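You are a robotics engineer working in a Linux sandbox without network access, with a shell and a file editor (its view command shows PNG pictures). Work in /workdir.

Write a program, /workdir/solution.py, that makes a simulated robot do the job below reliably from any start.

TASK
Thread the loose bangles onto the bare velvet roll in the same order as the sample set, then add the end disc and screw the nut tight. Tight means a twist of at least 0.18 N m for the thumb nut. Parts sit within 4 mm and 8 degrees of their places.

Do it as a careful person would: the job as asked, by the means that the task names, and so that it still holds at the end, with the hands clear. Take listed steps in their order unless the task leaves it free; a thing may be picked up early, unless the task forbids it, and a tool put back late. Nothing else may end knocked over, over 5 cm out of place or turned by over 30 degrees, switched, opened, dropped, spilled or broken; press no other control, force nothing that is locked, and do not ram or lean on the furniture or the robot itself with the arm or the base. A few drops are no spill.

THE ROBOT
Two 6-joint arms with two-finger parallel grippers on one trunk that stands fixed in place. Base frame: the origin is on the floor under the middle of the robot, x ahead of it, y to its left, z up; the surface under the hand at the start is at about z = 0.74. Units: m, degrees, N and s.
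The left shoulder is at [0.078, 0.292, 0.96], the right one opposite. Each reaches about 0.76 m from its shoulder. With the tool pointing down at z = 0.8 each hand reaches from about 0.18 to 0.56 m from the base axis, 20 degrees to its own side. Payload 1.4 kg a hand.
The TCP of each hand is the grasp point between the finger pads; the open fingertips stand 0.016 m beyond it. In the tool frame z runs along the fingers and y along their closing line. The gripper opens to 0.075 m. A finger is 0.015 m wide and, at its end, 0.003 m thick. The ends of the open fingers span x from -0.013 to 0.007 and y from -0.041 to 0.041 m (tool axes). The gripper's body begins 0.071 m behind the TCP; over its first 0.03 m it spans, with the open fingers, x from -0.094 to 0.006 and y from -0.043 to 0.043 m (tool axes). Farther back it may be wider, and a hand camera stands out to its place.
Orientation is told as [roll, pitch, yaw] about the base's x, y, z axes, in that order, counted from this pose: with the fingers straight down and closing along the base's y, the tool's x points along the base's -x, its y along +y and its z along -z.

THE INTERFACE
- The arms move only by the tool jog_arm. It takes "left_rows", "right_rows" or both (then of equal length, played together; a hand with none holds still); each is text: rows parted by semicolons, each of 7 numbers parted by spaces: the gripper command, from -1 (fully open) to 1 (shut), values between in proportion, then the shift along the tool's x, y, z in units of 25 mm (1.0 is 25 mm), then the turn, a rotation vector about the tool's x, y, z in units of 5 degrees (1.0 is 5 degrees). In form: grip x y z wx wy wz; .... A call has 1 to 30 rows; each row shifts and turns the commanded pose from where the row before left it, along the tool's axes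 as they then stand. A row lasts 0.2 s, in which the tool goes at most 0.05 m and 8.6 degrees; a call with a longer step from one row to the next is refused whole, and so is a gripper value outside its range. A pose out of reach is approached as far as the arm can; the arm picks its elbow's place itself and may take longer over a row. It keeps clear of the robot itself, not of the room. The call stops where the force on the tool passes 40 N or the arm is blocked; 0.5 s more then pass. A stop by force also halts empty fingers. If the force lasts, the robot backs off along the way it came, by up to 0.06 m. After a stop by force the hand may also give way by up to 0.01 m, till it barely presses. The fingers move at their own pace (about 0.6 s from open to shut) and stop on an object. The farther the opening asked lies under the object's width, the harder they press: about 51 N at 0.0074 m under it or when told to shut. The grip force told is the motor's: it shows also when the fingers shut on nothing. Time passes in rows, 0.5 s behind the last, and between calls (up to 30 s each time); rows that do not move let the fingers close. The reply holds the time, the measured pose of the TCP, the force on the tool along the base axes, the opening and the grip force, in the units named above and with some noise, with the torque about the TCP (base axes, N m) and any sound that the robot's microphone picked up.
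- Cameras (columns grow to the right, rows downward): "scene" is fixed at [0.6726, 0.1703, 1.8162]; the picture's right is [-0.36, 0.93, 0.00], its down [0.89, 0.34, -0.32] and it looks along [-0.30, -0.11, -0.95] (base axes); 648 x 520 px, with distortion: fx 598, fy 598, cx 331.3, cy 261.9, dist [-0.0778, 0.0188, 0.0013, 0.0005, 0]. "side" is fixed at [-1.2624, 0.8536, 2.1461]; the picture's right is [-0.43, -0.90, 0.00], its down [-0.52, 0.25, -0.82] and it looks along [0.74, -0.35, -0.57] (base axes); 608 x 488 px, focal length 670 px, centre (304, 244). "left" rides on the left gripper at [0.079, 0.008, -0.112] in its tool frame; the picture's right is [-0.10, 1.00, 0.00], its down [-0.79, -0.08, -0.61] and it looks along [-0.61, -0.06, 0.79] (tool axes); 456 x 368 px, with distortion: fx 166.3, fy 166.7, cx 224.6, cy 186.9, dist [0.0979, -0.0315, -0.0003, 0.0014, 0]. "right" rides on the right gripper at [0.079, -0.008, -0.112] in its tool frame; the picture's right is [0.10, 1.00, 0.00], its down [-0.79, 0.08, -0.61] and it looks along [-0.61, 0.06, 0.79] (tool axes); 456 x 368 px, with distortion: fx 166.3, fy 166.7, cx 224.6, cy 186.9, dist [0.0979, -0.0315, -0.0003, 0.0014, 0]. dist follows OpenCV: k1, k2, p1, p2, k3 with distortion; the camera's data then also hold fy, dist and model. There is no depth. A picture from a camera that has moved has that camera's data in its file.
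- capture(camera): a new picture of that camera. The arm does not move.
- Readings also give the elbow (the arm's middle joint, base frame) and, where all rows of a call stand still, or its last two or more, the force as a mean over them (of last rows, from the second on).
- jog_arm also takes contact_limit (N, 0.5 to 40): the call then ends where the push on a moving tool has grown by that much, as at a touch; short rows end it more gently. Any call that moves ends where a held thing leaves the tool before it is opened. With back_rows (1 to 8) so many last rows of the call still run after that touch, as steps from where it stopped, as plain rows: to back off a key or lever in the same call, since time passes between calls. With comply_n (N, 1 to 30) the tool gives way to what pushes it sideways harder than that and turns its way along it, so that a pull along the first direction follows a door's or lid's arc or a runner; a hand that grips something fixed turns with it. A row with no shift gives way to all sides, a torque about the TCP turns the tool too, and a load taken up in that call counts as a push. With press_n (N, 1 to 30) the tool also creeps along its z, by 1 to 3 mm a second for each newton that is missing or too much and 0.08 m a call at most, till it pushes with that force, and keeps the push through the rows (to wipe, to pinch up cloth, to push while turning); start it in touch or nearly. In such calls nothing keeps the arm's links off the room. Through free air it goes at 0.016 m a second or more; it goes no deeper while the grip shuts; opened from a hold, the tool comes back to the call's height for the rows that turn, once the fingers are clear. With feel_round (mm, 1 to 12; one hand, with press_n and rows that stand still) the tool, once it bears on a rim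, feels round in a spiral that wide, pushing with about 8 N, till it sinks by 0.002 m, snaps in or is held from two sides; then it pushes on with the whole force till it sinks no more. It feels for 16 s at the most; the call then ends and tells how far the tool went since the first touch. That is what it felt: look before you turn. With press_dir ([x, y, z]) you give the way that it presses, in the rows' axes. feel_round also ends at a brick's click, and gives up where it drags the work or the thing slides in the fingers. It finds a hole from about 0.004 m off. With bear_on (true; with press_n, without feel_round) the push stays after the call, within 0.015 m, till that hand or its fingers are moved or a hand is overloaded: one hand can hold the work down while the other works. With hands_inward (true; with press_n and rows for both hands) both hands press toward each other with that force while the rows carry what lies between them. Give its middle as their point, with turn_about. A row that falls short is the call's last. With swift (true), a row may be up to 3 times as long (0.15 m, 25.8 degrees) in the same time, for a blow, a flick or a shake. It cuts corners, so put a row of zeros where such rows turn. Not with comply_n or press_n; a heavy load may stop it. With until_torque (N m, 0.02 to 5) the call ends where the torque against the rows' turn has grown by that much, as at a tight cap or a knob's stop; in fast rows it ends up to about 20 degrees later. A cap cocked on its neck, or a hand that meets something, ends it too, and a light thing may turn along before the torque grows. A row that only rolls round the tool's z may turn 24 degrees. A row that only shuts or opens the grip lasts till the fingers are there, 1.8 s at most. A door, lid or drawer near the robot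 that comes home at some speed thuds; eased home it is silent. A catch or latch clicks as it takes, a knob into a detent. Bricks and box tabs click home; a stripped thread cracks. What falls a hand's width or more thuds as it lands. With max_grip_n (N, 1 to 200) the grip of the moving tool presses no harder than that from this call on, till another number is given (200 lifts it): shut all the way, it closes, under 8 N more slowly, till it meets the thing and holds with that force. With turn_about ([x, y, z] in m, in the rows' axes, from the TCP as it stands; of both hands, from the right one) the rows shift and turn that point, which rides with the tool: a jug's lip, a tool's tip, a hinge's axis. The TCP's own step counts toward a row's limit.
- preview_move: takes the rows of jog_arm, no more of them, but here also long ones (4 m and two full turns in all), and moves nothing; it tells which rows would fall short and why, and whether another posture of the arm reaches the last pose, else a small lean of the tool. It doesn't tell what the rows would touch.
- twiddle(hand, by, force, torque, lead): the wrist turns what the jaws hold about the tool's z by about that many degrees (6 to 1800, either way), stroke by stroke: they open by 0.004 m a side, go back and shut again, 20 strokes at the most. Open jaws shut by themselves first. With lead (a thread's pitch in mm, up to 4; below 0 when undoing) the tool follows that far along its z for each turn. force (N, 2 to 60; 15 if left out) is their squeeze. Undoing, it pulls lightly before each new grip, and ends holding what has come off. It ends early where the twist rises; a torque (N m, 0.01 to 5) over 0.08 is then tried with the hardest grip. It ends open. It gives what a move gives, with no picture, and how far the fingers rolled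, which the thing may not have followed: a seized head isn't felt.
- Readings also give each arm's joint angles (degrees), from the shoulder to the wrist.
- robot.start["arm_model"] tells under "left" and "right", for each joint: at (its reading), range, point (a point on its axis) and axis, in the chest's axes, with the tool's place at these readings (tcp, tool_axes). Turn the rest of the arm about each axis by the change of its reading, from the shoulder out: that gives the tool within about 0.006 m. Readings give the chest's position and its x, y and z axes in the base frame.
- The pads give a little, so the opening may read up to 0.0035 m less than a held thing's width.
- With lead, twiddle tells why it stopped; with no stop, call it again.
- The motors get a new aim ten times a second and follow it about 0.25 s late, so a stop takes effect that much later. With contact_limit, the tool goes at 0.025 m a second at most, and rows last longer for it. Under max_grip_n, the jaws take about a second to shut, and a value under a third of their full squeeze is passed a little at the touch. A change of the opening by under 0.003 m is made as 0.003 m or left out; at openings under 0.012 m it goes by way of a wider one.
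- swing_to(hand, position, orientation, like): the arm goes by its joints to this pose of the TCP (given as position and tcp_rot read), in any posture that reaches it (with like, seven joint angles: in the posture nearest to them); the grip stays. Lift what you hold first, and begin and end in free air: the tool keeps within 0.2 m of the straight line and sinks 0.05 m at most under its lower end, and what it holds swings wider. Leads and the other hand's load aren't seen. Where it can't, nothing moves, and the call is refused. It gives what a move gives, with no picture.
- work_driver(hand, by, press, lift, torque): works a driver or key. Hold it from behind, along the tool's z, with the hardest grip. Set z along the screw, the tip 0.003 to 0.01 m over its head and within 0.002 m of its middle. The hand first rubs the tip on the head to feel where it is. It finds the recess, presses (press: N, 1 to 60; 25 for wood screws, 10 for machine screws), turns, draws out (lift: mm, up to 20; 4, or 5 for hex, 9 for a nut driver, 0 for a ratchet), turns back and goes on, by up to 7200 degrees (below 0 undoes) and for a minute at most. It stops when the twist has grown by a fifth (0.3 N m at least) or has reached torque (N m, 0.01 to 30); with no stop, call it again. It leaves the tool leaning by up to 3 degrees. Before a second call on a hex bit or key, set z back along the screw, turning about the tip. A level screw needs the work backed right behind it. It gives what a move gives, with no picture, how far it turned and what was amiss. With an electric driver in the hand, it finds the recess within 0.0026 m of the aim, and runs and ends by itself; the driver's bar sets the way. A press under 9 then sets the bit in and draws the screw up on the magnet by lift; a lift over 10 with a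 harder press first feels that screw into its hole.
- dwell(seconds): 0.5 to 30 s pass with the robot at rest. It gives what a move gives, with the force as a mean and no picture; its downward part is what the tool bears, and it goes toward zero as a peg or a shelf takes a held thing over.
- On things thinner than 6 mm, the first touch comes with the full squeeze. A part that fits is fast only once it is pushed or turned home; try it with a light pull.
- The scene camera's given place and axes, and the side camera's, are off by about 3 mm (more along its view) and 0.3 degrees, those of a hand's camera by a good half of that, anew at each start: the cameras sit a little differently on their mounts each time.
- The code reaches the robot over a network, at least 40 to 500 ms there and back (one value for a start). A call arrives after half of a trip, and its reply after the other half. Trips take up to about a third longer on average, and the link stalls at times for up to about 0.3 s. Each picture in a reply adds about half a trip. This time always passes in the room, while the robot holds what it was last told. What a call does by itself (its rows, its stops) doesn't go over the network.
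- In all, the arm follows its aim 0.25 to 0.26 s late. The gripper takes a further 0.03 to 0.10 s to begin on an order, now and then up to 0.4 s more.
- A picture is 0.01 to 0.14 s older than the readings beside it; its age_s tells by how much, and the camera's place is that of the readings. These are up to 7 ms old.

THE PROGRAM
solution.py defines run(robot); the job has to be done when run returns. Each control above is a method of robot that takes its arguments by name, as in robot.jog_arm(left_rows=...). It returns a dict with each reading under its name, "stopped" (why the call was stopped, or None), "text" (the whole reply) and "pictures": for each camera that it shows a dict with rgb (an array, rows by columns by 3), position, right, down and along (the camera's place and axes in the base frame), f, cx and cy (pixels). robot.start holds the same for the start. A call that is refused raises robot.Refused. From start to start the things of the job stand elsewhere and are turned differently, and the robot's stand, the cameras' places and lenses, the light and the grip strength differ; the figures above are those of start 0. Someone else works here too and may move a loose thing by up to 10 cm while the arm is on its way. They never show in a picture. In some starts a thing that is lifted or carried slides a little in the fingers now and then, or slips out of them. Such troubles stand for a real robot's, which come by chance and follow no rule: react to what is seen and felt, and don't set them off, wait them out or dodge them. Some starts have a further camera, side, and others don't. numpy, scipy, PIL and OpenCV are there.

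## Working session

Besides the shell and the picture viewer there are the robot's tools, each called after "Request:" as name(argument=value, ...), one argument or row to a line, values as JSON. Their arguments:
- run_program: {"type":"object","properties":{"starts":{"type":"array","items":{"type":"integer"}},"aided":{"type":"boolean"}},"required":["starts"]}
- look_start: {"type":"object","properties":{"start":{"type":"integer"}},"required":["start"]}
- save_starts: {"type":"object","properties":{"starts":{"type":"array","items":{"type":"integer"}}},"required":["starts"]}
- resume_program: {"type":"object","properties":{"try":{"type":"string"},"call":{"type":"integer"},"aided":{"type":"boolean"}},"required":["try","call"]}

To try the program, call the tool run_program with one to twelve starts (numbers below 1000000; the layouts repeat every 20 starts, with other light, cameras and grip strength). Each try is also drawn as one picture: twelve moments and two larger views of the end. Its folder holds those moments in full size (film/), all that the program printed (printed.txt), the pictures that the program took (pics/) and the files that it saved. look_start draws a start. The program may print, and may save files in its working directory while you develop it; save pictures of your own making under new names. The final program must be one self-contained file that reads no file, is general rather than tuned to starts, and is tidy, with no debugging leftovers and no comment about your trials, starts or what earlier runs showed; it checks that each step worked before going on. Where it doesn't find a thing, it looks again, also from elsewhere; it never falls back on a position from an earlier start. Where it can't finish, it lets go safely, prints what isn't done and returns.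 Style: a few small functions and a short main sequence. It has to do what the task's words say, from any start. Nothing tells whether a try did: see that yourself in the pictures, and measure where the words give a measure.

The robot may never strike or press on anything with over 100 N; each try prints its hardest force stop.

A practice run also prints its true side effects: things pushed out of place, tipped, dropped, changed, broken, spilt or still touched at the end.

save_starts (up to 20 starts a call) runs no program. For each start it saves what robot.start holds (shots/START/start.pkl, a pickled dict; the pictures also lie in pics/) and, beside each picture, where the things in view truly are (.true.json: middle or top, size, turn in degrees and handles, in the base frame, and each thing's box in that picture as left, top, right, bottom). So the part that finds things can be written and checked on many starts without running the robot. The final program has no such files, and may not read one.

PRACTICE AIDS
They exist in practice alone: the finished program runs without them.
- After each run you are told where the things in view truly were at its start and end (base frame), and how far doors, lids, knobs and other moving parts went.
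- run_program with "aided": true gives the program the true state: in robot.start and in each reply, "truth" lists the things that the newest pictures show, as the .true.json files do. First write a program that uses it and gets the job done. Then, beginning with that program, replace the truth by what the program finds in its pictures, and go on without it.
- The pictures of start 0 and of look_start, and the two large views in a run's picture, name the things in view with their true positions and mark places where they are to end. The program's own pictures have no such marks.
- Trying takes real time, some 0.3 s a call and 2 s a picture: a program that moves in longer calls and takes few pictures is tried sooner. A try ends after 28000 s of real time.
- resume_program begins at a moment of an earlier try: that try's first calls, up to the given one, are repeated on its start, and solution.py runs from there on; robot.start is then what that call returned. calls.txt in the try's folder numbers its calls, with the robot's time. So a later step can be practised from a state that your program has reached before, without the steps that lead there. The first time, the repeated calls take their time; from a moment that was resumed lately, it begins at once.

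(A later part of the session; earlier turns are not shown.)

```bash
cd /workdir; cat src/60_job.py
```

```text
# ---------------------------------------------------------------- finding things

TOUR = [(0.27, 0.42, 10), (0.45, 0.42, 75), (0.40, 0.42, -40), (0.47, 0.25, -80),
        (0.36, 0.24, 35), (0.27, 0.20, -10), (0.44, 0.08, -95), (0.27, 0.04, -15)]


def tour(arms):
    """Pictures from all over the table."""
    shots, shift = [], next(arms[0].world.shifts)
    for arm in sorted(arms, key=lambda arm: arm.parked):
        for x, y, yaw in TOUR:
            place = np.array([x + 0.02 * shift, arm.out * (y + 0.05 * shift), TRAVEL])
            arm.visit(place, tool_axes(arm.out * (yaw + 12 * shift), 0))
            shots.append((arm.picture(), arm))
    return shots


def calibrate(world, shots):
    """Learn the arms' errors from the coloured bangles, which show plainly even in a wrongly placed picture."""
    for view in itertools.starmap(View, shots):
        sights = [sight for sight in loose_parts(view, ["green"]) if sight.kind in HUES and sight.quality > 0.68]
        world.take_in(view, world.match(sights, 0.1))
    world.things.clear()


def map_stands(world, shots):
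    for kind in sorted({"roll", "sample"} - set(world.stands)):
        seen = []
        for view in itertools.starmap(View, shots):
            view.screens = []
            sights = [recognise_stand(view, kind, guess) for guess in stand_guesses(view)]
            seen += [(sight, view) for sight in sights if sight.quality > 0.45]
        if seen:
            support = [sum(b.quality - 0.4 for b, _ in seen if apart(a.centre, b.centre) < 0.015) + a.quality for a, _ in seen]
            sight, view = seen[np.argmax(support)]
            world.stands[kind] = Thing(world, sight)
            world.take_in(view, {world.stands[kind]: sight})


def map_parts(world, shots):
    world.things.clear()
    for view in itertools.starmap(View, shots):
        world.take_in(view, world.match(loose_parts(view), 0.05))
    dbg('map', world)


def survey(arms):
    """Learn the arms' errors, and put the stands and the loose parts on the map."""
    world = arms[0].world
    for _ in range(3):
        shots = tour(arms)
        calibrate(world, shots)
        map_stands(world, shots)
        if len(world.stands) == 2:
            return map_parts(world, shots)
    raise Setback("the roll or the sample set is not in sight")


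def side_views(arms, thing):
    """Poses from which a stand shows from the side, the best first."""
    lean, height, back = dict(sample=(32.0, 0.14, 0.085), roll=(28.0, 0.225, 0.07))[thing.kind]
    options = []
    for arm in arms:
        R = tool_axes(heading(thing.place - arm.chain.shoulder) + YAWS, lean)
        p = thing.place + height * UP - back * unit(R[..., 2] * [1, 1, 0])
        values = merit(arm, p, R, rise=0) - 3 * hidden(arm, p - HOVER * UP, R, thing.place + 0.05 * UP, thing)
        options += [(value, arm, *pose) for value, *pose in zip(values, p, R) if value > -50]
    return [option[1:] for option in sorted(options, key=lambda option: -option[0])]


def find_stand(view, kind):
    """A stand as it shows in this picture; if it has been moved, the map is put right."""
    world = view.arm.world
    thing, other = world.stands[kind], world.stands["roll" if kind == "sample" else "sample"]
    view.screens = [screen for screen in view.screens if (screen[1] != thing.place).any()]
    sight = fit_stand(view, kind, thing.place, world.stack, sway=1)
    if sight.quality < 0.5:
        guesses = [guess for guess in stand_guesses(view) if apart(guess, thing.place) < 0.12 and apart(guess, other.place) > 0.08]
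        sight = max([sight] + [fit_stand(view, kind, guess, world.stack) for guess in guesses], key=lambda sight: sight.quality)
    dbg('stand', view, sight, thing)
    if sight.quality < 0.4:
        raise Setback(f"the {kind} does not show")
    if apart(sight.centre, thing.place) > 0.005:
        thing.put(sight.centre)
    return sight


def side_looks(arms, kind, watcher=None):
    """A stand as it shows from one side after another; a hand that is watching it looks first."""
    for rank in [None] * bool(watcher) + [0, 4, 8, 2, 6, 1]:
        with contextlib.suppress(Setback):
            arm = watcher
            if rank is not None:
                poses = side_views(arms, arms[0].world.stands[kind])
                if not poses:
                    return
                arm, p, R = poses[rank % len(poses)]
                arm.visit(p, R)
            view = arm.look()
            yield view, find_stand(view, kind)


def read_sample(arms):
    """The order of the sample set, once two readings agree."""
    seen = []
    for view, sample in side_looks(arms, "sample"):
        order = read_stack(view, sample.centre, sample.axis)
        dbg('read', view, sample, order)
        if order and order in seen:
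            return order
        seen.append(order)
    raise Setback("the sample set cannot be read")


# ---------------------------------------------------------------- taking and carrying parts

SQUEEZE = dict(disc=(0.063, 0.054), nut=(0.034, 0.023))


def inspect(arm, thing, R, least):
    """Hover over a part and look at it and its neighbours; if it shows less well than `least`, it is taken off the map."""
    world = arm.world
    arm.visit(holding(thing.kind, thing.place, thing.axis, R) + HOVER * UP, R)
    view = arm.look()
    own = recognise_tilted(view, thing.kind, thing.place)
    sights = loose_parts(view, known=[own])
    if own.quality > least and apart(own.centre, thing.place) < 0.012 and all(apart(own.centre, s.centre) > 0.035 for s in sights):
        sights.append(own)
    pairs = world.match(sights, 0.05)
    for other, sight in pairs.items():
        if apart(other.place, sight.centre) > 0.01:
            other.put(sight.centre)
    thing.loosen(0.003)
    world.take_in(view, pairs)
    thing.checked = thing in pairs
    dbg('inspect', view, pairs.get(thing), thing)
    if not thing.checked:
        world.things.remove(thing)
    return thing.checked and pairs[thing].kind == thing.kind


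def candidates(world, kind):
    """Parts taken to be of this kind; else those of which the map has more than the set needs."""
    surplus = Counter(thing.kind for thing in world.things) + Counter(world.stack) - Counter(world.parts)
    return ([thing for thing in world.things if thing.kind == kind]
            or [thing for thing in world.things if surplus[thing.kind] and not thing.checked])


def find_part(arms, kind):
    """A part of this kind, seen from close by; where the map has none, the table is searched anew."""
    world = arms[0].world
    for search in (False, True):
        if search:
            map_parts(world, tour(arms))
        for _ in range(6):
            plans = [(*plan_pick(arms, thing), thing) for thing in candidates(world, kind)]
            plans = [plan for plan in plans if plan[0] > -50]
            if not plans:
                break
            _, arm, R, thing = max(plans, key=lambda plan: plan[0] + 10 * min(plan[3].votes[kind], 0.3))
            if inspect(arm, thing, R, 0.35) and thing.kind == kind:
                return thing
    raise Setback(f"no {kind} part is found within reach")


def pick(arms, thing):
    """Take a part from outside with a light grip, and lift it; returns the arm that holds it."""
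    world, kind = thing.world, thing.kind
    value, arm, R = plan_pick(arms, thing)
    if value < -50:
        raise Setback(f"the {kind} part is out of reach")
    tilt = frame(thing.axis).T @ R
    arm.visit(holding(kind, thing.place, thing.axis, R) + HOVER * UP, R)
    for rise in (0.022, 0.006, 0):
        R = frame(thing.axis) @ tilt
        arm.settle(holding(kind, thing.place, thing.axis, R) + rise * thing.axis, R, 0.002 if rise == 0 else 1)
        view = arm.look()
        sight = Sight(kind, *fit(view, SHAPES[kind], thing.place, thing.axis, slack=0.005, sway=1 if kind == "nut" else 5))
        dbg('track', view, sight, thing)
        if sight.quality < 0.33 or apart(sight.centre, thing.place) > 0.008:
            if thing in world.things:
                inspect(arm, thing, R, 0.5)
            raise Setback(f"the {kind} part is not where it was")
        thing.loosen(0.001)
        world.take_in(view, {thing: sight})
    dbg('grip', arm, thing)
    p, R = view.tool
    if np.linalg.norm(p - holding(kind, thing.place, thing.axis, R)) > 0.007:
        raise Setback(f"the hand does not get to the {kind} part")
    arm.held = Held(kind, R.T @ (thing.place - p) * [1, 0, 1], np.degrees(np.arcsin(-R[:, 0] @ thing.axis)))
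    arm.grip(*SQUEEZE.get(kind, (0.0655, 0.0618, 0.0582)))
    if thing in world.things:
        world.things.remove(thing)
        world.vacated.append(thing.place)
    arm.slide(HOVER * UP)
    see_held(arm, arm.look())
    return arm


def held_part(arm, shift=0.0, tip=0.0):
    """Shape, middle and axis of the part in the hand; a bangle gives in the grip."""
    (p, R), (kind, centre, lean) = arm.true(arm.q), arm.held
    shape = SHAPES[kind].squeezed(R[:, 1], min(1, arm.reply["finger_gap"] / 0.062) if kind in BANGLES else 1)
    return shape, p + R @ (centre + shift), R @ tool_axes(0, lean + tip)[2]


def see_held(arm, view):
    """Measure how the part sits in the fingers, and return its middle; the nut is too small to show its tilt."""
    (p, R), kind = arm.true(arm.q), arm.held.kind
    sway, tips = (0.5, [0]) if kind == "nut" else (3, [-15, 0, 15])
    fits = [fit(view, *held_part(arm), slack=0.003, sway=sway)]
    if fits[0][2] < 0.5:
        shifts = 0.004 * X, -0.004 * X, 0.004 * UP
        fits += [fit(view, *held_part(arm, shift, tip), slack=0.005, sway=3 * sway) for shift in shifts for tip in tips]
    middle, axis, quality = max(fits, key=lambda found: found[2])
    dbg('held', view, Sight(kind, middle, axis, quality), arm)
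    if quality < 0.35 or kind in SQUEEZE and view.gap < arm.gap + 0.0017:
        raise Setback(f"the {kind} part is not in the fingers")
    arm.held = Held(kind, R.T @ (middle - p), arm.held.lean if kind == "nut" else np.degrees(np.arcsin(-R[:, 0] @ axis)))
    return middle


def let_go(arm):
    arm.grip(OPEN)
    arm.held = None
    arm.follow(arm.column(*arm.true(arm.q)))


def free_spots(world):
    """Clear places on the board, between the roll and the parts that lie on it; nearest to the robot's middle first."""
    roll = world.stands["roll"].place
    ends = [thing.place for thing in world.things + [world.stands["sample"]]] + world.vacated
    spots = np.array([roll + (end - roll) * share for end in ends for share in np.linspace(0.3, 1, 8)])
    room = np.min([apart(spots, thing.place) - (0.08 if thing.kind in HEIGHT else 0.12)
                   for thing in world.things + list(world.stands.values())], axis=0)
    spots = spots[room > 0] * [1, 1, 0] + BOARD * UP
    return spots[np.argsort(apart(spots, np.array([0.33, 0, 0])))]


def set_down(arm):
    """Lay the part in the hand on a clear place from which it can go onto the roll, or else where it came from."""
    world, kind, lean = arm.world, arm.held.kind, np.clip(arm.held.lean, -20, 36)
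    thing = Thing(world, Sight(kind, world.vacated[-1], UP, 0))
    for spot in [*free_spots(world), world.vacated[-1]]:
        thing.put(spot)
        centre = thing.place + (0.002 + 0.03 * np.sin(np.radians(abs(arm.held.lean - lean)))) * UP
        value, yaw = plan_carry(arm, centre, lean)
        if value > -50 and (spot is world.vacated[-1] or plan_pick([arm, arm.other], thing)[0] > -5):
            R = tool_axes(yaw, lean)
            p = centre - R @ arm.held.centre
            dbg('set down', kind, arm.side, centre, lean)
            arm.visit(p + HOVER * UP, R)
            for rise in (0.015, 0.004, 0):
                arm.settle(p + rise * UP, R)
            thing.votes[kind] = 1
            world.things.append(thing)
            return let_go(arm)
    raise Setback(f"there is no clear place for the {kind} part")


# ---------------------------------------------------------------- putting parts on the roll

def stack_height(world):
    """Where the bangles on the roll end, above its foot."""
    return 0.02 + sum(HEIGHT[kind] for kind in world.stack if kind in BANGLES)


def roll_top(view, last):
    """The roll itself, without the loosely seated bangles; where its top is hidden, it keeps its last lean."""
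    world = view.arm.world
    last, sway = (last, 0.2) if last else (find_stand(view, "roll"), 1)
    view.screens = [screen for screen in view.screens if (screen[1] != world.stands["roll"].place).any()]
    if world.stack:
        high = stack_height(world) - BASE_TOP
        view.screens.append((tube(8, 33, high * 1000), last.centre + (BASE_TOP + high / 2) * last.axis, last.axis))
    shape = stand(*{"disc"} & set(world.stack))
    return Sight("roll", *fit(view, shape, last.centre, last.axis, slack=0.003, sway=sway, plain=False))


def offsets(arm):
    """Again and again: where the part in the hand is from the top of the roll, and whether both hands see it.

    A camera is sure only across its line of sight, so the two hands' cameras are taken together.
    """
    own = other = None
    while True:
        view, across = arm.look(), arm.other.look()
        middle = see_held(arm, view)
        view.screens.append(held_part(arm))
        own = roll_top(view, own)
        (p, R), screens = arm.true(arm.q), across.screens
        tips = [p + R @ [-0.003, side * (view.gap / 2 + 0.003), 0.016] for side in (1, -1)]
        across.screens = screens + [held_part(arm)] + [(FINGER_SHAPE, tip, -R[:, 2]) for tip in tips]
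        other = roll_top(across, other)
        tops = [roll.centre + ROLL_TOP * roll.axis for roll in (own, other)]
        across.screens = screens + [(FINGER_SHAPE, tip + tops[1] - tops[0], -R[:, 2]) for tip in tips]
        shape, _, axis = held_part(arm)
        beside, _, quality = fit(across, shape, middle + tops[1] - tops[0], axis, slack=0.004, sway=2)
        weights = []
        for eye, top in zip((view.eye, across.eye), tops):
            ray = unit(top - eye)
            level = unit(np.cross(ray, UP))
            weights.append(np.outer(level, level) + 0.03 * (np.eye(3) - 0.9 * np.outer(ray, ray)))
        sure = min(own.quality, other.quality, quality) > 0.3
        miss = middle - tops[0]
        if sure:
            miss = np.linalg.solve(sum(weights), weights[0] @ miss + weights[1] @ (beside - tops[1]))
        dbg('lower', view, own, miss, middle - tops[0], across, other, beside, quality, arm)
        if own.quality < 0.3 or np.hypot(*miss[:2]) > 0.03:
            raise Setback(f"the roll is not under the {arm.held.kind} part")
        yield miss, sure


def centre_over(arm, yaw, height, within):
    """Bring the part in the hand onto the roll's axis, about this high over its top; returns how high it is."""
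    kind, centre, lean = arm.held
    R = tool_axes(yaw, lean)
    p = arm.world.stands["roll"].place + (ROLL_TOP + height) * UP - R @ centre
    value, *pose = plan_watch(arm, p, R)
    dbg('watch', value, yaw, heading(pose[1][:, 2]), apart(pose[0], p))
    if value < -50:
        raise Setback("the other hand cannot watch the roll")
    arm.visit(p + HOVER * UP, R)
    arm.other.visit(*pose, alone=False)
    for step, (miss, sure) in zip(range(10), offsets(arm)):
        if abs(arm.held.lean - lean) > 12:
            raise Setback(f"the {kind} part has turned in the fingers")
        if (sure or step > 4) and np.hypot(*(miss - SHIFT)[:2]) < within * (1 + step / 10) and abs(miss[2] - height) < 0.003:
            return miss[2]
        (here, axes), R = arm.true(arm.q), tool_axes(yaw, arm.held.lean)
        goal = here + (axes - R) @ arm.held.centre - miss + height * UP + SHIFT
        if step:
            arm.settle(goal, R, 0.0005)
        else:
            arm.settle(goal + 0.008 * UP, R, 0.002)
    raise Setback(f"the {kind} part cannot be centred over the roll")


def fetch(arms, kind, height):
    """Get a part into a hand that can bring it to this height on the roll; returns that arm and its yaw there."""
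    world = arms[0].world
    roll = world.stands["roll"]
    for _ in range(3):
        caught, world.caught = world.caught, None
        arm = pick(arms, caught or find_part(arms, kind))
        value, yaw = plan_carry(arm, roll.place + height * UP, arm.held.lean, roll, 0.06)
        if value > -50 and -6 < arm.held.lean < 38:
            return arm, yaw
        set_down(arm)
    raise Setback(f"no hand can bring the {kind} part to the roll")


def put_bangle(arms, kind):
    """Lower a bangle over the roll's bevel and let it slide down; returns the hand that watches."""
    height = HEIGHT[kind] / 2 - 0.0035
    arm, yaw = fetch(arms, kind, ROLL_TOP + height)
    underside = ROLL_TOP + centre_over(arm, yaw, height, 0.0007) - HEIGHT[kind] / 2
    dbg('sunk', arm, arm.sink(max(0, underside - max(SINK, stack_height(arm.world) + 0.001))))
    let_go(arm)
    return arm.other


def bangle_is_on(arms, kind, watcher):
    """Has the bangle come down onto the stack? One that hangs on the roll is noted, to be taken again."""
    world, votes = arms[0].world, []
    below = stack_height(world)
    for view, roll in side_looks(arms, "roll", watcher):
        votes.append(0.5 - velvet_share(view, roll, below + 0.002, below + HEIGHT[kind] - 0.002))
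        caught = caught_bangle(view, roll, kind)
        dbg('check', view, roll, votes[-1], caught, kind)
        if caught.quality > 0.45 and angle(caught.axis, roll.axis) > 9:
            world.caught = Thing(world, caught)
            world.take_in(view, {world.caught: caught})
            return False
        if not -0.7 < sum(votes) < 0.3:
            break
    if not votes:
        raise Setback("the roll is not in sight")
    return sum(votes) > 0


def put_disc(arms, kind):
    """Lower the disc over the stud onto the roll; returns the hand that watches."""
    arm, yaw = fetch(arms, kind, ROLL_TOP + HEIGHT[kind] / 2)
    for _ in range(3):
        centre_over(arm, yaw, STUD_TOP - ROLL_TOP + HEIGHT[kind] / 2 + 0.004, 0.0006)
        sunk = arm.sink(0.024)
        dbg('sunk', arm, sunk)
        if sunk > 0.014:
            let_go(arm)
            return arm.other
    raise Setback("the disc does not go over the stud")


def put_nut(arms, kind):
    """Set the nut on the stud and give it its first turn."""
    arm, yaw = fetch(arms, kind, NUT_SET)
    centre_over(arm, yaw, NUT_SET - ROLL_TOP + 0.005, 0.0008)
    arm.other.park()
    dbg('sunk', arm, arm.sink(0.012))
    (p, R), pivot = arm.true(arm.aim), held_part(arm)[1]
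    turns = turn(UP, -np.arange(0, 91, 6))
    p, R = pivot + apply(turns, p - pivot), turns @ R
    count = 1 + np.cumprod(merit(arm, p[1:], R[1:], arm.world.stands["roll"], 0.06) > -50).sum()
    dbg('first', count * 6 - 6)
    arm.follow(arm.angles(p[:count], R[:count]))
    dbg('nut', arm)
    let_go(arm)
    dbg('nut', arm)


def cap_height(arms, kind, watcher=None):
    """The height above the roll's foot at which the disc or the nut sits on it; None if it is not there."""
    for view, roll in itertools.islice(side_looks(arms, "roll", watcher), 3):
        cap = cap_on(view, roll, kind)
        dbg('cap', view, roll, cap)
        height = (cap.centre - roll.centre) @ roll.axis
        if cap.quality > 0.45 and angle(cap.axis, roll.axis) < 8 and (kind == "nut" or height < 0.171):
            return height


def free_hands(arms):
    """After a setback: lay down what a hand still holds, and open it."""
    for arm in arms:
        for _ in range(2):
            with contextlib.suppress(Setback):
                if arm.held:
                    set_down(arm)
        arm.grip(OPEN)
        arm.held = None


def add(arms, kind):
    """Put one part on the roll, and see that it is there."""
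    put, is_on = dict(disc=(put_disc, cap_height), nut=(put_nut, cap_height)).get(kind, (put_bangle, bangle_is_on))
    for _ in range(7):
        try:
            watcher = put(arms, kind)
        except Setback as reason:
            print(f"{reason}; trying again")
            watcher = free_hands(arms)
        if is_on(arms, kind, watcher):
            arms[0].world.stack += (kind,)
            return
    raise Setback(f"the {kind} part does not get onto the roll")


# ---------------------------------------------------------------- screwing the nut tight

def turn_nut(arm, places, axes, lags, free):
    """One clockwise stroke, pressing the roll onto the board; returns by how much each step's twist passed the free run's."""
    press = 0.11 * apart(places[0], arm.chain.shoulder) ** 2 * UP
    arm.settle(places[0], axes[0], 0.0015)
    lift = (arm.true(arm.aim)[0][2] - places[0, 2]) * UP
    arm.grip(*SQUEEZE["nut"])
    if arm.reply["finger_gap"] < arm.gap + 0.0017:
        raise Setback("the nut is not between the fingers")
    twists, rises = [], [0]
    for i, (p, R) in enumerate(zip(places, axes)):
        arm.follow([arm.angles(p + lags[i] + lift - press, R)])
        here, tool = arm.true(arm.q)
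        miss = (p + R @ GRIP - here - tool @ GRIP) * [1, 1, 0]
        lags[i] = (lags[i] + 0.4 * miss).clip(-0.008, 0.008)
        twists.append(arm.reply["torque"][2])
        rises.append(twists[i] - np.median([run[i] for run in free[-5:]]) if len(free) > 2 else 0)
        dbg('twist', arm, i, miss, rises[-1])
        tight = rises[-1] > 0.24 or min(rises[-2:]) > 0.15
        if tight:
            break
    else:
        free.append(twists)
    dbg('nut', arm)
    arm.follow([arm.angles(p + lags[i] + 0.002 * UP, R)])
    arm.grip(0.05)
    arm.follow(arm.angles(places + 0.004 * UP, axes)[i::-1])
    return tight


def tighten(arms):
    """Turn the nut stroke by stroke till it is down on the disc and the twist has risen well above its free run."""
    home = arms[0].world.stands["roll"].place + (NUT_HOME + 0.002) * UP
    value, arm, axes = plan_strokes(arms, home)
    dbg('strokes', value, arm.side, len(axes), np.degrees(np.arcsin(-axes[0, 2, 0])))
    if value < -50:
        raise Setback("the nut is out of reach")
    nut, lags, free = home, np.zeros((len(axes), 3)), []
    arm.grip(0.05)
    arm.visit(holding("nut", home, UP, axes[0]) + HOVER * UP, axes[0])
    for stroke in range(int(10 * 360 / STEP / (len(axes) - 1))):
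        view = arm.look()
        roll = find_stand(view, "roll")
        nut = roll.centre + (NUT_HOME + 0.002) * roll.axis
        home = home if stroke else nut
        dbg('stroke', view, roll, nut)
        back = ((home - nut) * [0.5, 0.5, 0]).clip(-0.003, 0.003)  # the roll is loose, and would else wander
        places = holding("nut", nut, UP, axes) + np.linspace(0, 1, len(axes))[:, None] * back
        if turn_nut(arm, places, axes, lags, free):
            let_go(arm)
            if (cap_height(arms, "nut") or 1) < (NUT_HOME + NUT_SET) / 2:
                return
            arm.grip(0.05)
            arm.visit(places[0] + HOVER * UP, axes[0])
    raise Setback("the nut does not come tight")


# ---------------------------------------------------------------- the job

def start_up(arms):
    """Lift both hands away from whatever stands before them, and park them."""
    for arm in arms:
        if arm.true(arm.q)[0][2] < TRAVEL - 0.01:
            arm.slide([-0.025, 0, 0.03])
        arm.park()


def run(robot):
    world = World()
    arms = [Arm(robot, side, world) for side in ("left", "right")]
    arms[0].other, arms[1].other = arms[::-1]
    try:
        start_up(arms)
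        survey(arms)
        world.parts = read_sample(arms) + ("disc", "nut")
        for kind in world.parts:
            dbg('=====', kind)
            add(arms, kind)
        tighten(arms)
        print("The set is threaded and the nut is tight.")
    except (Setback, robot.Refused) as reason:
        print(f"Not finished: {reason}. On the roll: {', '.join(world.stack) or 'nothing'}; the nut is not tight.")
        free_hands(arms)
    for arm in arms:
        with contextlib.suppress(Setback):
            arm.park()
```

```bash
cd /workdir; cat dev/modes.py dev/dbg.py dev/rec.py dev/build.sh dev/q.sh dev/off.py dev/g2.py dev/g3.py dev/g4.py dev/sh.py; ls runs | tail -12
```

```text
# ======== DEV ONLY: test modes by start number ========
import os as _os
_START=int(_os.getcwd().split('start')[-1]) if 'start' in _os.getcwd() else 0
SHIFT=np.zeros(3); SINK=.140
_LIMIT=(470,1200)
if _START//100==3: read_sample=lambda arms:()
if _START//100==5:
    _centre=centre_over; _rng=np.random.default_rng(_START); _done=set()
    def centre_over(arm,yaw,height,within):
        global SHIFT,SINK
        n=len(arm.world.stack); s=np.zeros(3)
        if arm.held.kind in BANGLES:
            SINK=[.146,.136][(n+_START)%2]
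            if n not in _done: s=np.array([(0,0,0),(2,0,0),(-2,0,0),(0,1.4,0),(0,-1.4,0),(0,0,0)][_rng.integers(6)])/1000
            _done.add(n); print('cond',arm.held.kind,n,SINK,_mm(s))
        SHIFT=turn(UP,yaw)@s
        return _centre(arm,yaw,height,within)


# ======== DEV ONLY: debugging hook ========
_EXTRA=[]; _G={}; _AIDED=False
def _mm(v): return '(%s)'%' '.join('%+.1f'%x for x in np.asarray(v)*1000)
def _true(name,near):
    T=[t for e in _LOG[-2:][::-1] for t in (e['truth'] or []) if name in t['name']]
    return min(T,key=lambda t:round(np.linalg.norm(np.array(t['centre'])-near)/.2)) if name=='bare' and T else min(T,key=lambda t:np.linalg.norm(np.array(t['centre'])-near)) if T else None
def _tr(name,near):
    t=_true(name,near); return '' if t is None else 'T%s tilt %d'%(_mm(near-t['centre']),t['tilt'])
def _note(v):
    e=v.entry; e.setdefault('state',v.state); e['stack']=v.arm.world.stack; e['stands']={k:t.place for k,t in v.arm.world.stands.items()}; return e['note']
_look=Arm.look
def _look2(self):
    v=_look(self); v.entry=_LOG[-1]; v.state=self.world.state[:34].copy(); _note(v); return v
Arm.look=_look2
def _item(N,shape,c,ax): N.setdefault('items',[]).append((shape.corner*1000,shape.squeeze,c,ax))
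def dbg(what,*a):
    if a and isinstance(a[0],View): v=a[0]; N=_note(v)
    if what=='read': N['read']=tuple(a[1]); _item(N,stand(*(v.arm.world.stack if a[1].kind=='roll' else FULL)),*a[1][1:3]); print('read',a[1].kind,'q%.2f'%a[1].quality,' '.join(a[2]))
    elif what in('inspect','track'):
        s,t=a[1:]; N[what]=s and tuple(s)
        if s: _item(N,SHAPES[s.kind],s.centre,s.axis)
        print(what,v.entry['side'],t.kind,t.place.round(3),'tilt %.0f'%angle(t.axis,UP),*(['none'] if s is None else [s.kind,'q%.2f'%s.quality,'d',_mm(s.centre-t.place),'tilt %.0f'%angle(s.axis,UP)]),_tr(t.kind,t.place),_G.pop('miss',''))
    elif what=='grip':
        arm,t=a; p,R=arm.true(arm.q); print('grip miss',_mm(p-holding(t.kind,t.place,t.axis,R)))
    elif what=='settle': arm,miss=a; _G['n']=_G.get('n',0)*('miss' in _G)+1; _G['miss']='m%d'%_G['n']+_mm(turn(UP,-arm.q[0]).dot(-miss))
    elif what=='held':
        s,arm=a[1:]; p,R=v.tool; N['held']=tuple(s); _item(N,held_part(arm)[0],s.centre,s.axis)
        N['msg']='q%.2f in%s L%.1f/%.0f g%.1f'%(s.quality,_mm(R.T@(s.centre-p)),np.degrees(np.arcsin(-R[:,0]@s.axis)),np.degrees(np.arcsin(R[:,1]@s.axis)),v.gap*1000)
        if apart(s.centre,v.arm.world.stands['roll'].place)>.03 or s.quality<.35: print('held',s.kind,N['msg'],_tr(s.kind,s.centre))
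    elif what=='lower':
        own,miss,m1,v2,other,beside,q,arm=a[1:]; N2=_note(v2); _item(N,stand(),*own[1:3]); _item(N2,stand(),*other[1:3]); sh,_,ax=held_part(arm); _item(N2,sh,beside,ax)
        y=unit(v.tool[1][:,1]*[1,1,0]); F=np.array([np.cross(y,UP),y,UP]); k=arm.held.kind; t=_true(k,beside); r=_true('bare',own.centre); extra=''; N['miss']=miss
        if t and r: N['true']=np.array(t['centre'])-r['centre']+(.09-ROLL_TOP)*UP; extra='TRUE%s %d/%d'%(_mm(F@N['true']),t['tilt'],r['tilt'])
        print('  low',_mm(F@miss),extra,'own%+.1f'%((F@m1)[0]*1000),'q%.2f/%.2f/%.2f'%(own.quality,other.quality,q),N['msg'],_G.pop('miss',''))
    elif what=='stand':
        s,t=a[1:]; N['stand']=tuple(s); r=_true('bare' if s.kind=='roll' else 'sample',s.centre)
        if s.quality<.5 or apart(s.centre,t.place)>.008: print('stand',v.entry['side'],s.kind,'q%.2f'%s.quality,_mm(s.centre-t.place),r and r['centre'])
    elif what=='map': print('map',' '.join(sorted('%s(%.2f,%.2f)'%(t.kind,*t.place[:2]) for t in a[0].things)))
    elif what=='sunk':
        arm,d=a; k=arm.held.kind; s=''
        if _AIDED:
            v=arm.other.look(); t=_true(k,held_part(arm)[1]); r=_true('bare',UP); y=unit(arm.true(arm.q)[1][:,1]*[1,1,0]); F=np.array([np.cross(y,UP),y,UP])
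            if t and r: s='TRUE%s %d/%d'%(_mm(F@(np.array(t['centre'])-r['centre']+.09*UP)),t['tilt'],r['tilt'])
        print('sunk',k,'%.1f'%(d*1000),s,'g%.1f'%(arm.reply['finger_gap']*1000))
    elif what=='check':
        roll,vote,c,k=a[1:]; _item(N,stand(*v.arm.world.stack),*roll[1:3]); _item(N,SHAPES[k],c.centre,c.axis); N['check']=(tuple(roll),vote,tuple(c))
        T=[t for t in v.entry['truth'] or [] if 'bangle' in t['name'] and k in t['name'] and apart(np.array(t['centre']),roll.centre)<.03]
        print('check',k,'q%.2f vote %+.2f'%(roll.quality,vote),'caught z%.0f tilt %.0f q%.2f'%((c.centre-roll.centre)[2]*1000,angle(c.axis,UP),c.quality),[(round(t['centre'][2]*1000-751),t['tilt']) for t in T])
    elif what=='cap':
        roll,s=a[1:]; _item(N,stand(*v.arm.world.stack),*roll[1:3]); _item(N,SHAPES[s.kind],s.centre,s.axis); t=_true(s.kind,s.centre); print('cap',s.kind,'q%.2f/%.2f'%(roll.quality,s.quality),_mm(s.centre-roll.centre),'tilt %.0f'%angle(s.axis,roll.axis),t and (t['centre'],t['tilt']))
    elif what=='stroke':
        roll,nut=a[1:]; _item(N,stand(*v.arm.world.stack),*roll[1:3]); t=_true('nut',nut); r=_true('bare',nut); _G['s']='stroke q%.2f'%roll.quality+(' T%s nut z%.3f %4.0f roll %s %4.0f/%d'%(_mm(nut-t['centre']),t['centre'][2],t['yaw'],r['centre'][:2],r['yaw'],r['tilt']) if t and r else ''); _G['tw']=[]
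    elif what=='twist': arm,i,miss,rise=a; _G['tw'].append((arm.reply['torque'][2],np.linalg.norm(miss)*1000,arm.reply['force'][2],rise))
    elif what=='nut':
        if 's' in _G: W=np.array(_G['tw']); print(_G.pop('s'),'tw',' '.join('%3.0f'%x for x in W[:,0]*100),'| miss %.1f fz %.0f rise %.2f'%(W[:,1].max(),W[:,2].mean(),W[:,3].max()))
        elif _AIDED: a[0].picture(); t=_true('nut',UP); r=_true('bare',UP); print('nut',t and (t['centre'],t['yaw'],t['tilt']),r and r['centre'],a[0].reply['force'])
    elif what!='pic': print(what,*(np.round(x,3) if isinstance(x,(float,np.ndarray)) else x for x in a))


# ======== DEV ONLY: recording wrapper ========
import pickle as _pickle, builtins as _b, traceback as _tb, time as _time
np.set_printoptions(precision=4,suppress=True,linewidth=220)
_LIMIT=globals().get('_LIMIT',(3600,5400)); _W0=_time.time()
_OUT=open('out.txt','w'); _LOG=[]; _N=[0,0.]
def print(*a,**k): _b.print('[%d|%d|%.0f]'%(_N[0],len(_LOG),_N[1]),*a,file=_OUT,flush=True)
class _Rec:
    def __init__(s,robot): s._r=robot; s.start=robot.start; s.Refused=robot.Refused; s.last=dict(robot.start); s.truth=robot.start.get('truth')
    def __getattr__(s,name):
        f=getattr(s._r,name)
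        def call(**k):
            r=f(**k); _N[0]+=1
            if r.get('truth') is not None: s.truth=r['truth']
            if name=='capture':
                _LOG.append(dict(call=_N[0],side=k['camera'],pic=r['pictures'][k['camera']],truth=r.get('truth'),read={a:b for a,b in s.last.items() if a.startswith(('left','right'))},note={}))
            else: s.last=r; _N[1]=r.get('time_s',0)
            if r.get('stopped') and 'left the tool' not in r['stopped']:
                h='left' if 'left hand' in r['stopped'] else 'right'
                print('STOPPED',r['stopped'][:100],r[h+'_position'],r[h+'_tcp_rot'],r[h+'_force'],[f.name for f in _tb.extract_stack()[-7:-1]])
            for l in r.get('text','').split('\n') if name!='capture' else []:
                if l and not l.startswith(('time_s','left_','right_','chest ','stopped','truth','left joints allow','right joints allow')): print('TEXT',l[:250])
            if _N[1]>_LIMIT[0] or _time.time()-_W0>_LIMIT[1]: raise RuntimeError('dev limit')
            return r
        return call
_run=run
def run(robot):
    global _AIDED; _AIDED=robot.start.get('truth') is not None
    rec=_Rec(robot); t0=_time.process_time(); w0=_time.time()
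    try: _run(rec)
    except Exception: print(_tb.format_exc())
    finally:
        print('cpu %.0f wall %.0f'%(_time.process_time()-t0,_time.time()-w0)); _pickle.dump(dict(log=_LOG,start=robot.start,extra=globals().get('_EXTRA')),open('log.pkl','wb'))
#!/bin/bash
# usage: build.sh file...   (dev build with recorder)
cd /workdir; cat "$@" dev/rec.py > solution.py; python3 -m py_compile solution.py
#!/bin/bash
# q.sh RUNPREFIX [maxlines]: short view of logs
for r in /workdir/runs/$1*; do echo "## $(basename $r)"; grep -v -e ' low ' -e ' track ' -e 'grip miss' -e ' watch ' -e 'left the tool' -e ' inspect ' -e ' held ' -e '=====' -e heard -e '^  File' -e '^    ' -e '^$' $r/out.txt | cut -c1-190 | head -${2:-60}; done
import pickle,sys,glob,time
for f in ('10_geometry','20_shapes','30_vision','40_world'): exec(open(f'/workdir/src/{f}.py').read())
sys.path.insert(0,'/workdir/dev')
from v1 import mont
np.set_printoptions(precision=4,suppress=True,linewidth=220)
exec(open('/workdir/src/50_arm.py').read())
class _R:
    def __init__(s,start): s.start=start
class OArm(Arm):
    def __init__(s,start,side,world): super().__init__(_R(start),side,world)
    def view(s,pic,gap=.075):
        v=View(dict(pic,gap=gap),s); return v
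def setup(run):
    D=load(run); W=World(); A={h:OArm(D['start'],h,W) for h in('left','right')}
    if isinstance(D['extra'],dict) and 'state' in D['extra']: W.state=D['extra']['state'][:34].copy()
    return D,W,A
def vw(D,W,A,i):
    e=D['log'][i]
    if 'state' in e: W.state[:34]=e['state']
    return A[e['side']].view(e['pic'],e['read'][e['side']+'_finger_gap'])
def load(run): return pickle.load(open(f'/workdir/runs/{run}/log.pkl','rb'))
def kind_of(name):
    for k in list(HEIGHT)+['sample','roll']:
        if k in name: return k
def truths(T):
    return [(kind_of(t['name']),np.array([*t['centre'][:2],np.mean(t['foot_top_z']) if kind_of(t['name']) in HEIGHT else t['foot_top_z'][0]]),t['tilt']) for t in T if kind_of(t['name'])]
def draw(v,items,k=2,box=None):
    im=cv2.resize((v.rgb-12).astype(np.uint8),None,fx=k,fy=k,interpolation=cv2.INTER_CUBIC)
    for shape,c,ax,txt in items:
        P,T,W,sh=edges(v,shape,c,ax)
        if len(P):
            for (x,y),w in zip((v.pixel(c+P)+.5)*k-.5,W): cv2.circle(im,(int(x*16),int(y*16)),10 if k<5 else 24,(255,0,0) if w>.5 else (0,255,255),-1,cv2.LINE_AA,4)
        x,y=np.int32((v.pixel(c)+.5)*k).clip(-999,9999); cv2.putText(im,txt,(int(x)+8,int(y)),0,.5,(255,255,0),1,cv2.LINE_AA)
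    return im if box is None else im[int(box[2]*k):int(box[3]*k),int(box[0]*k):int(box[1]*k)]
def hue0(c): return c[0]-c[1],c[2]-c[1]
from off import *
import json
def world(n,rng):
    class R: start=pickle.load(open(f'/workdir/shots/{n}/start.pkl','rb'))
    tt={}
    for f in glob.glob(f'/workdir/shots/{n}/pics/*.true.json'):
        j=json.load(open(f)); j=j if isinstance(j,list) else j['things']
        for t in j: tt[str(t['centre'])]=t
    T=truths(tt.values()); W=World(); W.state=rng.normal(size=34)*np.tile(DOUBT,2)*np.tile([1]*8+[.3]*3+[1]*6,2); arms=[Arm(R,s,W) for s in('left','right')]; arms[0].other,arms[1].other=arms[::-1]
    for k,c,tilt in T:
        t=Thing(W,Sight(k,c,UP,1)); W.state[t.slot]=c
        if k in HEIGHT: W.things.append(t); t.tilts=turn(Y,tilt)@UP if c[0]>.49 else UP
        else: W.stands[k]=t
    return W,arms,[t for t in tt.values() if 'board' in t['name']]
if __name__=='__main__':
    rng=np.random.default_rng(0); cross=[]
    for n in range(20):
        W,arms,b=world(n,rng); s=''
        if n==0: print(arms[1].chain.low,arms[1].chain.high)
        if len(W.stands)<2: continue
        for t in W.things:
            if abs(t.place[1])>.15 and t.place[0]<.3:
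                val,arm,R=plan_pick(arms,t)
                if arm.out*t.place[1]<0:
                    v2=plan_pick([arm.other],t)[0]; s+=' %s(%.2f,%.2f) %.0f/own %.0f;'%(t.kind,*t.place[:2],val,v2)
                    cross.append(hand_balls(arm,arm.column(holding(t.kind,t.place,UP,R)+HOVER*UP,R))[0].reshape(-1,30,3)*[1,arm.out,1] if 0 else (hand_balls(arm,arm.column(holding(t.kind,t.place,UP,R)+HOVER*UP,R)),arm.out))
        ys=[t.place[1] for t in W.things]; print(n,b and b[0]['centre'][:2],'y %.2f..%.2f'%(min(ys),max(ys)),s)
    pickle.dump(cross,open('dev/cross.pkl','wb'))
from g2 import *
cross=pickle.load(open('dev/cross.pkl','rb'))
P=np.concatenate([b.reshape(-1,3)*[1,o,1] for (b,r),o in cross]); RR=np.concatenate([np.tile(r,len(b)) for (b,r),o in cross])
W,arms,b=world(0,np.random.default_rng(0)); W.state[:34]=0; a=arms[1]; out=[]
for x in(.12,.16,.2,.24):
  for y in(.38,.41,.44,.47):
    for z in(1.02,1.1,1.18,1.26):
      for yaw in(-60,-30,0,20):
        for lean in(0,15,30,45):
            q=a.angles(np.array([x,-y,z]),tool_axes(yaw,lean))
            if a.chain.margin(q)<8: continue
            B,r=hand_balls(a,q); side=(-B[:,1]+r).max(); own=(from_robot(a,B)-r).min()
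            gap=(np.linalg.norm(B[:,None]-P,axis=-1)-r[:,None]-RR).min()
            if side<.535 and own>.02: out.append((round(gap,3),x,y,z,yaw,lean,round(side,3),round(own,3),q.round(0),a.chain.joints(q)[0].round(2)))
for o in sorted(out,key=lambda o:-o[0])[:10]: print(*o)
print()
for o in [o for o in sorted(out,key=lambda o:-o[0]) if o[3]<1.05][:4]: print(*o)
print()
for o in [o for o in sorted(out,key=lambda o:-o[0]) if o[3]<1.15][:4]: print(*o)
from off import *
run=sys.argv[1]; D,W,A=setup(run); ims=[]
for i in eval(sys.argv[2]):
    e=D['log'][i]; v=vw(D,W,A,i); items=[]
    for corner,sq,c,ax in e['note'].get('items',[]):
        sh=Shape(*corner); sh.squeeze=sq; items.append((sh,c,ax,''))
    c=e['stands']['roll']+.18*UP; x,y=v.pixel(c).astype(int); s=int(sys.argv[3]); k=420/(2*s)
    im=draw(v,items if '-n' not in sys.argv else [],k,(x-s,x+s,y-s,y+s)).copy(); im=cv2.resize(im,(420,420)); cv2.putText(im,str(i),(4,16),0,.6,(255,255,0),2); ims.append(im)
mont(ims,4,'view/a.png')
"""sh.py RUN idxlist [half=60] [k=3] [-n]: crops with the fits noted at run time (half>150: whole picture)"""
from off import *
run=sys.argv[1]; D,W,A=setup(run); idx=eval(sys.argv[2]); args=[a for a in sys.argv[3:] if a[0]!='-']; s=int(args[0]) if args else 60; k=float(args[1]) if len(args)>1 else 3; ims=[]
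for i in idx:
    e=D['log'][i]; v=vw(D,W,A,i); items=[]
    for corner,sq,c,ax in e['note'].get('items',[]):
        sh=Shape(*corner); sh.squeeze=sq; items.append((sh,c,ax,''))
    cx,cy=228,165
    if items: _,c,ax,_=max(items,key=lambda t:t[1][2]); cx,cy=v.pixel(c+(.12*ax if c[2]<.76 and len(items[0][0].corner)>7 else 0)).clip(s,[456-s,368-s]).astype(int)
    box=None if s>150 else (cx-s,cx+s,cy-s,cy+s)
    im=draw(v,items if '-n' not in sys.argv else [],k,box).copy(); cv2.putText(im,str(i),(4,16),0,.6,(255,255,0),2); ims.append(im)
mont(ims,max(1,1700//ims[0].shape[1]),'view/a.png')
025_start407
025_start409
025_start410
025_start417
026_start401
026_start402
027_start0
027_start7
028_start308
028_start313
028_start506
028_start511
```

```bash
cd /workdir; cat runs/028_start313/out.txt | cut -c1-200 | tail -50; echo; grep -v TEXT runs/028_start506/out.txt | cut -c1-200 | tail -50
```

```text
[73|25|242]   low (+1.0 +0.6 +39.1) TRUE(+0.7 +0.7 +40.0) 1/0 own+1.3 q0.79/0.75/0.49 q0.70 in(+1.8 -0.2 +11.4) L32.5/0 g57.0 m2(-0.1 -0.4 +1.5)
[81|27|257]   low (+0.6 -0.5 +27.8) TRUE(+0.7 -0.7 +28.0) 1/0 own+1.2 q0.74/0.76/0.60 q0.69 in(+1.4 -0.0 +12.1) L32.2/0 g57.0 m6(+0.2 -0.3 -0.2)
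[85|29|262]   low (-0.6 +0.1 +27.3) TRUE(-0.7 +0.7 +28.0) 0/0 own-0.4 q0.75/0.76/0.61 q0.66 in(+1.7 -0.3 +11.7) L32.3/1 g57.0 m2(-0.4 -0.1 -0.1)
[87|30|265] sunk disc 22.2 TRUE(+0.7 +0.7 +167.0) 0/0 g57.0
[90|31|270] cap disc q0.64/0.64 (+1.2 -0.3 +164.0) tilt 0 ([0.424, -0.085, 0.918], 0)
[90|31|270] ===== nut
[95|32|292] inspect right nut [ 0.324 -0.032  0.755] tilt 0 nut q0.75 d (-0.3 +0.3 +1.6) tilt 0 T(-0.1 +3.9 -6.3) tilt 0 
[98|33|299] track right nut [ 0.324 -0.032  0.755] tilt 0 nut q0.78 d (+0.9 -1.1 +0.9) tilt 0 T(-0.1 +3.9 -6.3) tilt 0 m1(+2.3 +0.8 +0.1)
[100|34|301] track right nut [ 0.324 -0.032  0.755] tilt 0 nut q0.77 d (+1.0 -1.4 +2.1) tilt 0 T(+0.2 +3.8 -6.4) tilt 0 m1(+0.6 +1.0 -0.8)
[104|35|309] track right nut [ 0.325 -0.032  0.755] tilt 0 nut q0.73 d (+0.6 -1.6 +1.2) tilt 0 T(+0.6 +3.7 -5.8) tilt 0 m3(+1.5 +0.9 +1.7)
[104|35|309] grip miss (+0.2 +2.0 +1.4)
[108|36|314] held nut q0.75 in(+0.8 -0.2 +9.1) L16.5/-0 g27.0 T(+0.3 +4.1 -4.1) tilt 1
[108|36|314] watch 8.591 30.571 -56.372 0.16
[114|38|333]   low (-3.6 +4.3 +77.9) TRUE(-6.0 +3.7 +81.0) 0/0 own-3.6 q0.71/0.80/0.00 q0.66 in(+0.9 -0.1 +9.2) L16.6/-0 g27.0 
[118|40|339]   low (-2.5 -0.8 +40.6) TRUE(-3.3 -1.5 +41.0) 0/0 own-1.1 q0.70/0.78/0.46 q0.69 in(+1.5 -0.1 +8.4) L16.6/-0 g27.4 m2(-0.8 -1.3 -2.7)
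[122|42|345]   low (-1.0 +0.2 +33.6) TRUE(+0.0 +0.0 +34.0) 1/0 own+1.4 q0.74/0.81/0.40 q0.70 in(+1.7 -0.1 +7.8) L16.6/-0 g27.0 m2(+0.4 +0.2 +0.5)
[125|44|348]   low (-1.0 -0.4 +32.9) TRUE(+0.9 -0.5 +32.0) 1/0 own+3.1 q0.73/0.82/0.39 q0.69 in(+1.5 -0.0 +8.2) L16.6/-0 g27.0 m1(+0.3 -0.2 -1.6)
[133|46|364]   low (-1.1 -0.6 +32.7) TRUE(+0.9 -0.5 +32.0) 2/0 own+3.6 q0.73/0.82/0.38 q0.69 in(+1.7 -0.1 +7.9) L16.7/-0 g27.0 m6(-0.1 -0.8 -0.8)
[136|48|367]   low (-1.0 +0.5 +33.4) TRUE(+2.2 -0.2 +31.0) 2/0 own+4.5 q0.72/0.83/0.46 q0.67 in(+1.9 -0.1 +7.6) L16.6/-0 g27.0 m1(+0.1 +0.4 -0.7)
[140|49|378] sunk nut 2.0 TRUE(+3.6 +0.2 +190.0) 2/0 g27.0
[140|49|378] first 72
[142|50|384] nut ([0.427, -0.083, 0.941], -160.0, 2) [0.424, -0.085, 0.841] [-3.7, -2.6, 3.4]
[145|51|388] nut ([0.426, -0.089, 0.941], 128.0, 2) [0.424, -0.085, 0.841] [-2.5, -2.5, -1.9]
[150|52|410] cap nut q0.76/0.44 (-0.3 +0.4 +187.8) tilt 0 ([0.428, -0.094, 0.938], 26)
[152|53|412] cap nut q0.78/0.47 (+0.9 +1.2 +188.0) tilt 0 ([0.428, -0.094, 0.938], 26)
[152|53|412] strokes 13.949 right 10 4.0
[171|54|452] stroke q0.61 T(-2.6 +9.5 -6.6) nut z0.938  125 roll [0.424, -0.085]  -91/0 tw   4   7   1   5   3   6   4   6   8   6 | miss 6.6 fz 8 rise 0.00
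[182|55|470] Traceback (most recent call last):
  File "solution.py", line 1511, in run
    try: _run(rec)
         ~~~~^^^^^
  File "solution.py", line 1396, in run
    tighten(arms)
    ~~~~~~~^^^^^^
  File "solution.py", line 1366, in tighten
    if turn_nut(arm, places, axes, lags, free):
       ~~~~~~~~^^^^^^^^^^^^^^^^^^^^^^^^^^^^^^^
  File "solution.py", line 1329, in turn_nut
    arm.follow([arm.angles(p + lags[i] + lift - press, R)])
    ~~~~~~~~~~^^^^^^^^^^^^^^^^^^^^^^^^^^^^^^^^^^^^^^^^^^^^^
  File "solution.py", line 675, in follow
    stopped = self.send(aims)
  File "solution.py", line 662, in send
    reply = self.robot.jog_arm(**{self.side + "_rows": text}, **options)
  File "solution.py", line 1504, in call
    if _N[1]>_LIMIT[0] or _time.time()-_W0>_LIMIT[1]: raise RuntimeError('dev limit')
                                                      ^^^^^^^^^^^^^^^^^^^^^^^^^^^^^^^
RuntimeError: dev limit

[182|55|470] cpu 59 wall 640

[106|35|320] track left teal [0.356 0.367 0.747] tilt 0 teal q0.73 d (-0.2 -0.8 -1.8) tilt 2 T(-9.0 -1.3 +0.6) tilt 0 m6(+6.9 +2.0 +6.6)
[106|35|320] grip miss (+6.5 +4.2 +7.4)
[106|35|320] the hand does not get to the teal part; trying again
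[111|36|333] check teal q0.69 vote -0.24 caught z148 tilt 45 q0.24 []
[113|37|335] check teal q0.71 vote -0.13 caught z147 tilt 47 q0.22 []
[115|38|337] check teal q0.72 vote -0.02 caught z147 tilt 44 q0.21 []
[120|39|356] check teal q0.66 vote -0.50 caught z147 tilt 35 q0.20 []
[125|40|376] inspect left teal [0.356 0.367 0.747] tilt 0 teal q0.72 d (+0.1 +0.1 +0.7) tilt 2 T(-9.3 -0.9 +0.9) tilt 0 
[128|41|382] track left teal [0.356 0.367 0.747] tilt 0 teal q0.72 d (-0.0 -0.4 -0.6) tilt 2 T(-9.3 -0.9 +0.9) tilt 0 m1(-13.8 -5.0 -14.6)
[130|42|385] track left teal [0.356 0.367 0.746] tilt 0 teal q0.71 d (+0.3 -0.4 -0.4) tilt 2 T(-9.2 -1.2 +0.5) tilt 0 m1(+2.3 +0.5 +1.3)
[137|43|399] track left teal [0.356 0.366 0.746] tilt 0 teal q0.71 d (+0.0 +0.0 -1.6) tilt 2 T(-9.1 -1.6 +0.3) tilt 0 m6(+2.6 +0.8 +6.1)
[137|43|399] grip miss (+2.5 +1.4 +6.9)
[137|43|399] the hand does not get to the teal part; trying again
[142|44|412] check teal q0.68 vote -0.19 caught z146 tilt 41 q0.22 []
[144|45|414] check teal q0.71 vote -0.11 caught z152 tilt 36 q0.20 []
[146|46|416] check teal q0.72 vote -0.02 caught z147 tilt 40 q0.25 []
[151|47|435] check teal q0.66 vote -0.50 caught z146 tilt 35 q0.19 []
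[156|48|456] inspect left teal [0.356 0.367 0.746] tilt 0 teal q0.71 d (+0.5 +0.1 +0.5) tilt 2 T(-9.1 -0.8 +0.1) tilt 0 
[159|49|463] track left teal [0.356 0.367 0.746] tilt 0 teal q0.72 d (-0.3 -0.6 -0.2) tilt 2 T(-9.1 -0.8 +0.1) tilt 0 m1(-8.9 -3.6 -14.1)
[161|50|465] track left teal [0.356 0.367 0.746] tilt 0 teal q0.72 d (+0.2 -0.5 -0.3) tilt 2 T(-9.2 -1.2 -0.1) tilt 0 m1(+2.3 +1.6 +1.6)
[163|50|470] Traceback (most recent call last):
  File "solution.py", line 1511, in run
    try: _run(rec)
         ~~~~^^^^^
  File "solution.py", line 1395, in run
    add(arms, kind)
    ~~~^^^^^^^^^^^^
  File "solution.py", line 1307, in add
    watcher = put(arms, kind)
  File "solution.py", line 1225, in put_bangle
    arm, yaw = fetch(arms, kind, ROLL_TOP + height)
               ~~~~~^^^^^^^^^^^^^^^^^^^^^^^^^^^^^^^
  File "solution.py", line 1214, in fetch
    arm = pick(arms, caught or find_part(arms, kind))
  File "solution.py", line 1045, in pick
    arm.settle(holding(kind, thing.place, thing.axis, R) + rise * thing.axis, R, 0.002 if rise == 0 else 1)
    ~~~~~~~~~~^^^^^^^^^^^^^^^^^^^^^^^^^^^^^^^^^^^^^^^^^^^^^^^^^^^^^^^^^^^^^^^^^^^^^^^^^^^^^^^^^^^^^^^^^^^^^
  File "solution.py", line 683, in settle
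    self.follow(self.angles(p + facing @ self.lag, R) + np.array([1, 1, 0.6, 0.3, 0.1, 0, 0])[:, None] * RUN_UP)
    ~~~~~~~~~~~^^^^^^^^^^^^^^^^^^^^^^^^^^^^^^^^^^^^^^^^^^^^^^^^^^^^^^^^^^^^^^^^^^^^^^^^^^^^^^^^^^^^^^^^^^^^^^^^^
  File "solution.py", line 675, in follow
    stopped = self.send(aims)
  File "solution.py", line 662, in send
    reply = self.robot.jog_arm(**{self.side + "_rows": text}, **options)
  File "solution.py", line 1504, in call
    if _N[1]>_LIMIT[0] or _time.time()-_W0>_LIMIT[1]: raise RuntimeError('dev limit')
                                                      ^^^^^^^^^^^^^^^^^^^^^^^^^^^^^^^
RuntimeError: dev limit

[163|50|470] cpu 68 wall 691
```

```bash
cd /workdir; rm -f view/*.png; python3 dev/g4.py 028_start313 "[38,39,40,41,44,45,46,47,51,52,53]" 40
```

```text
(no output)
```

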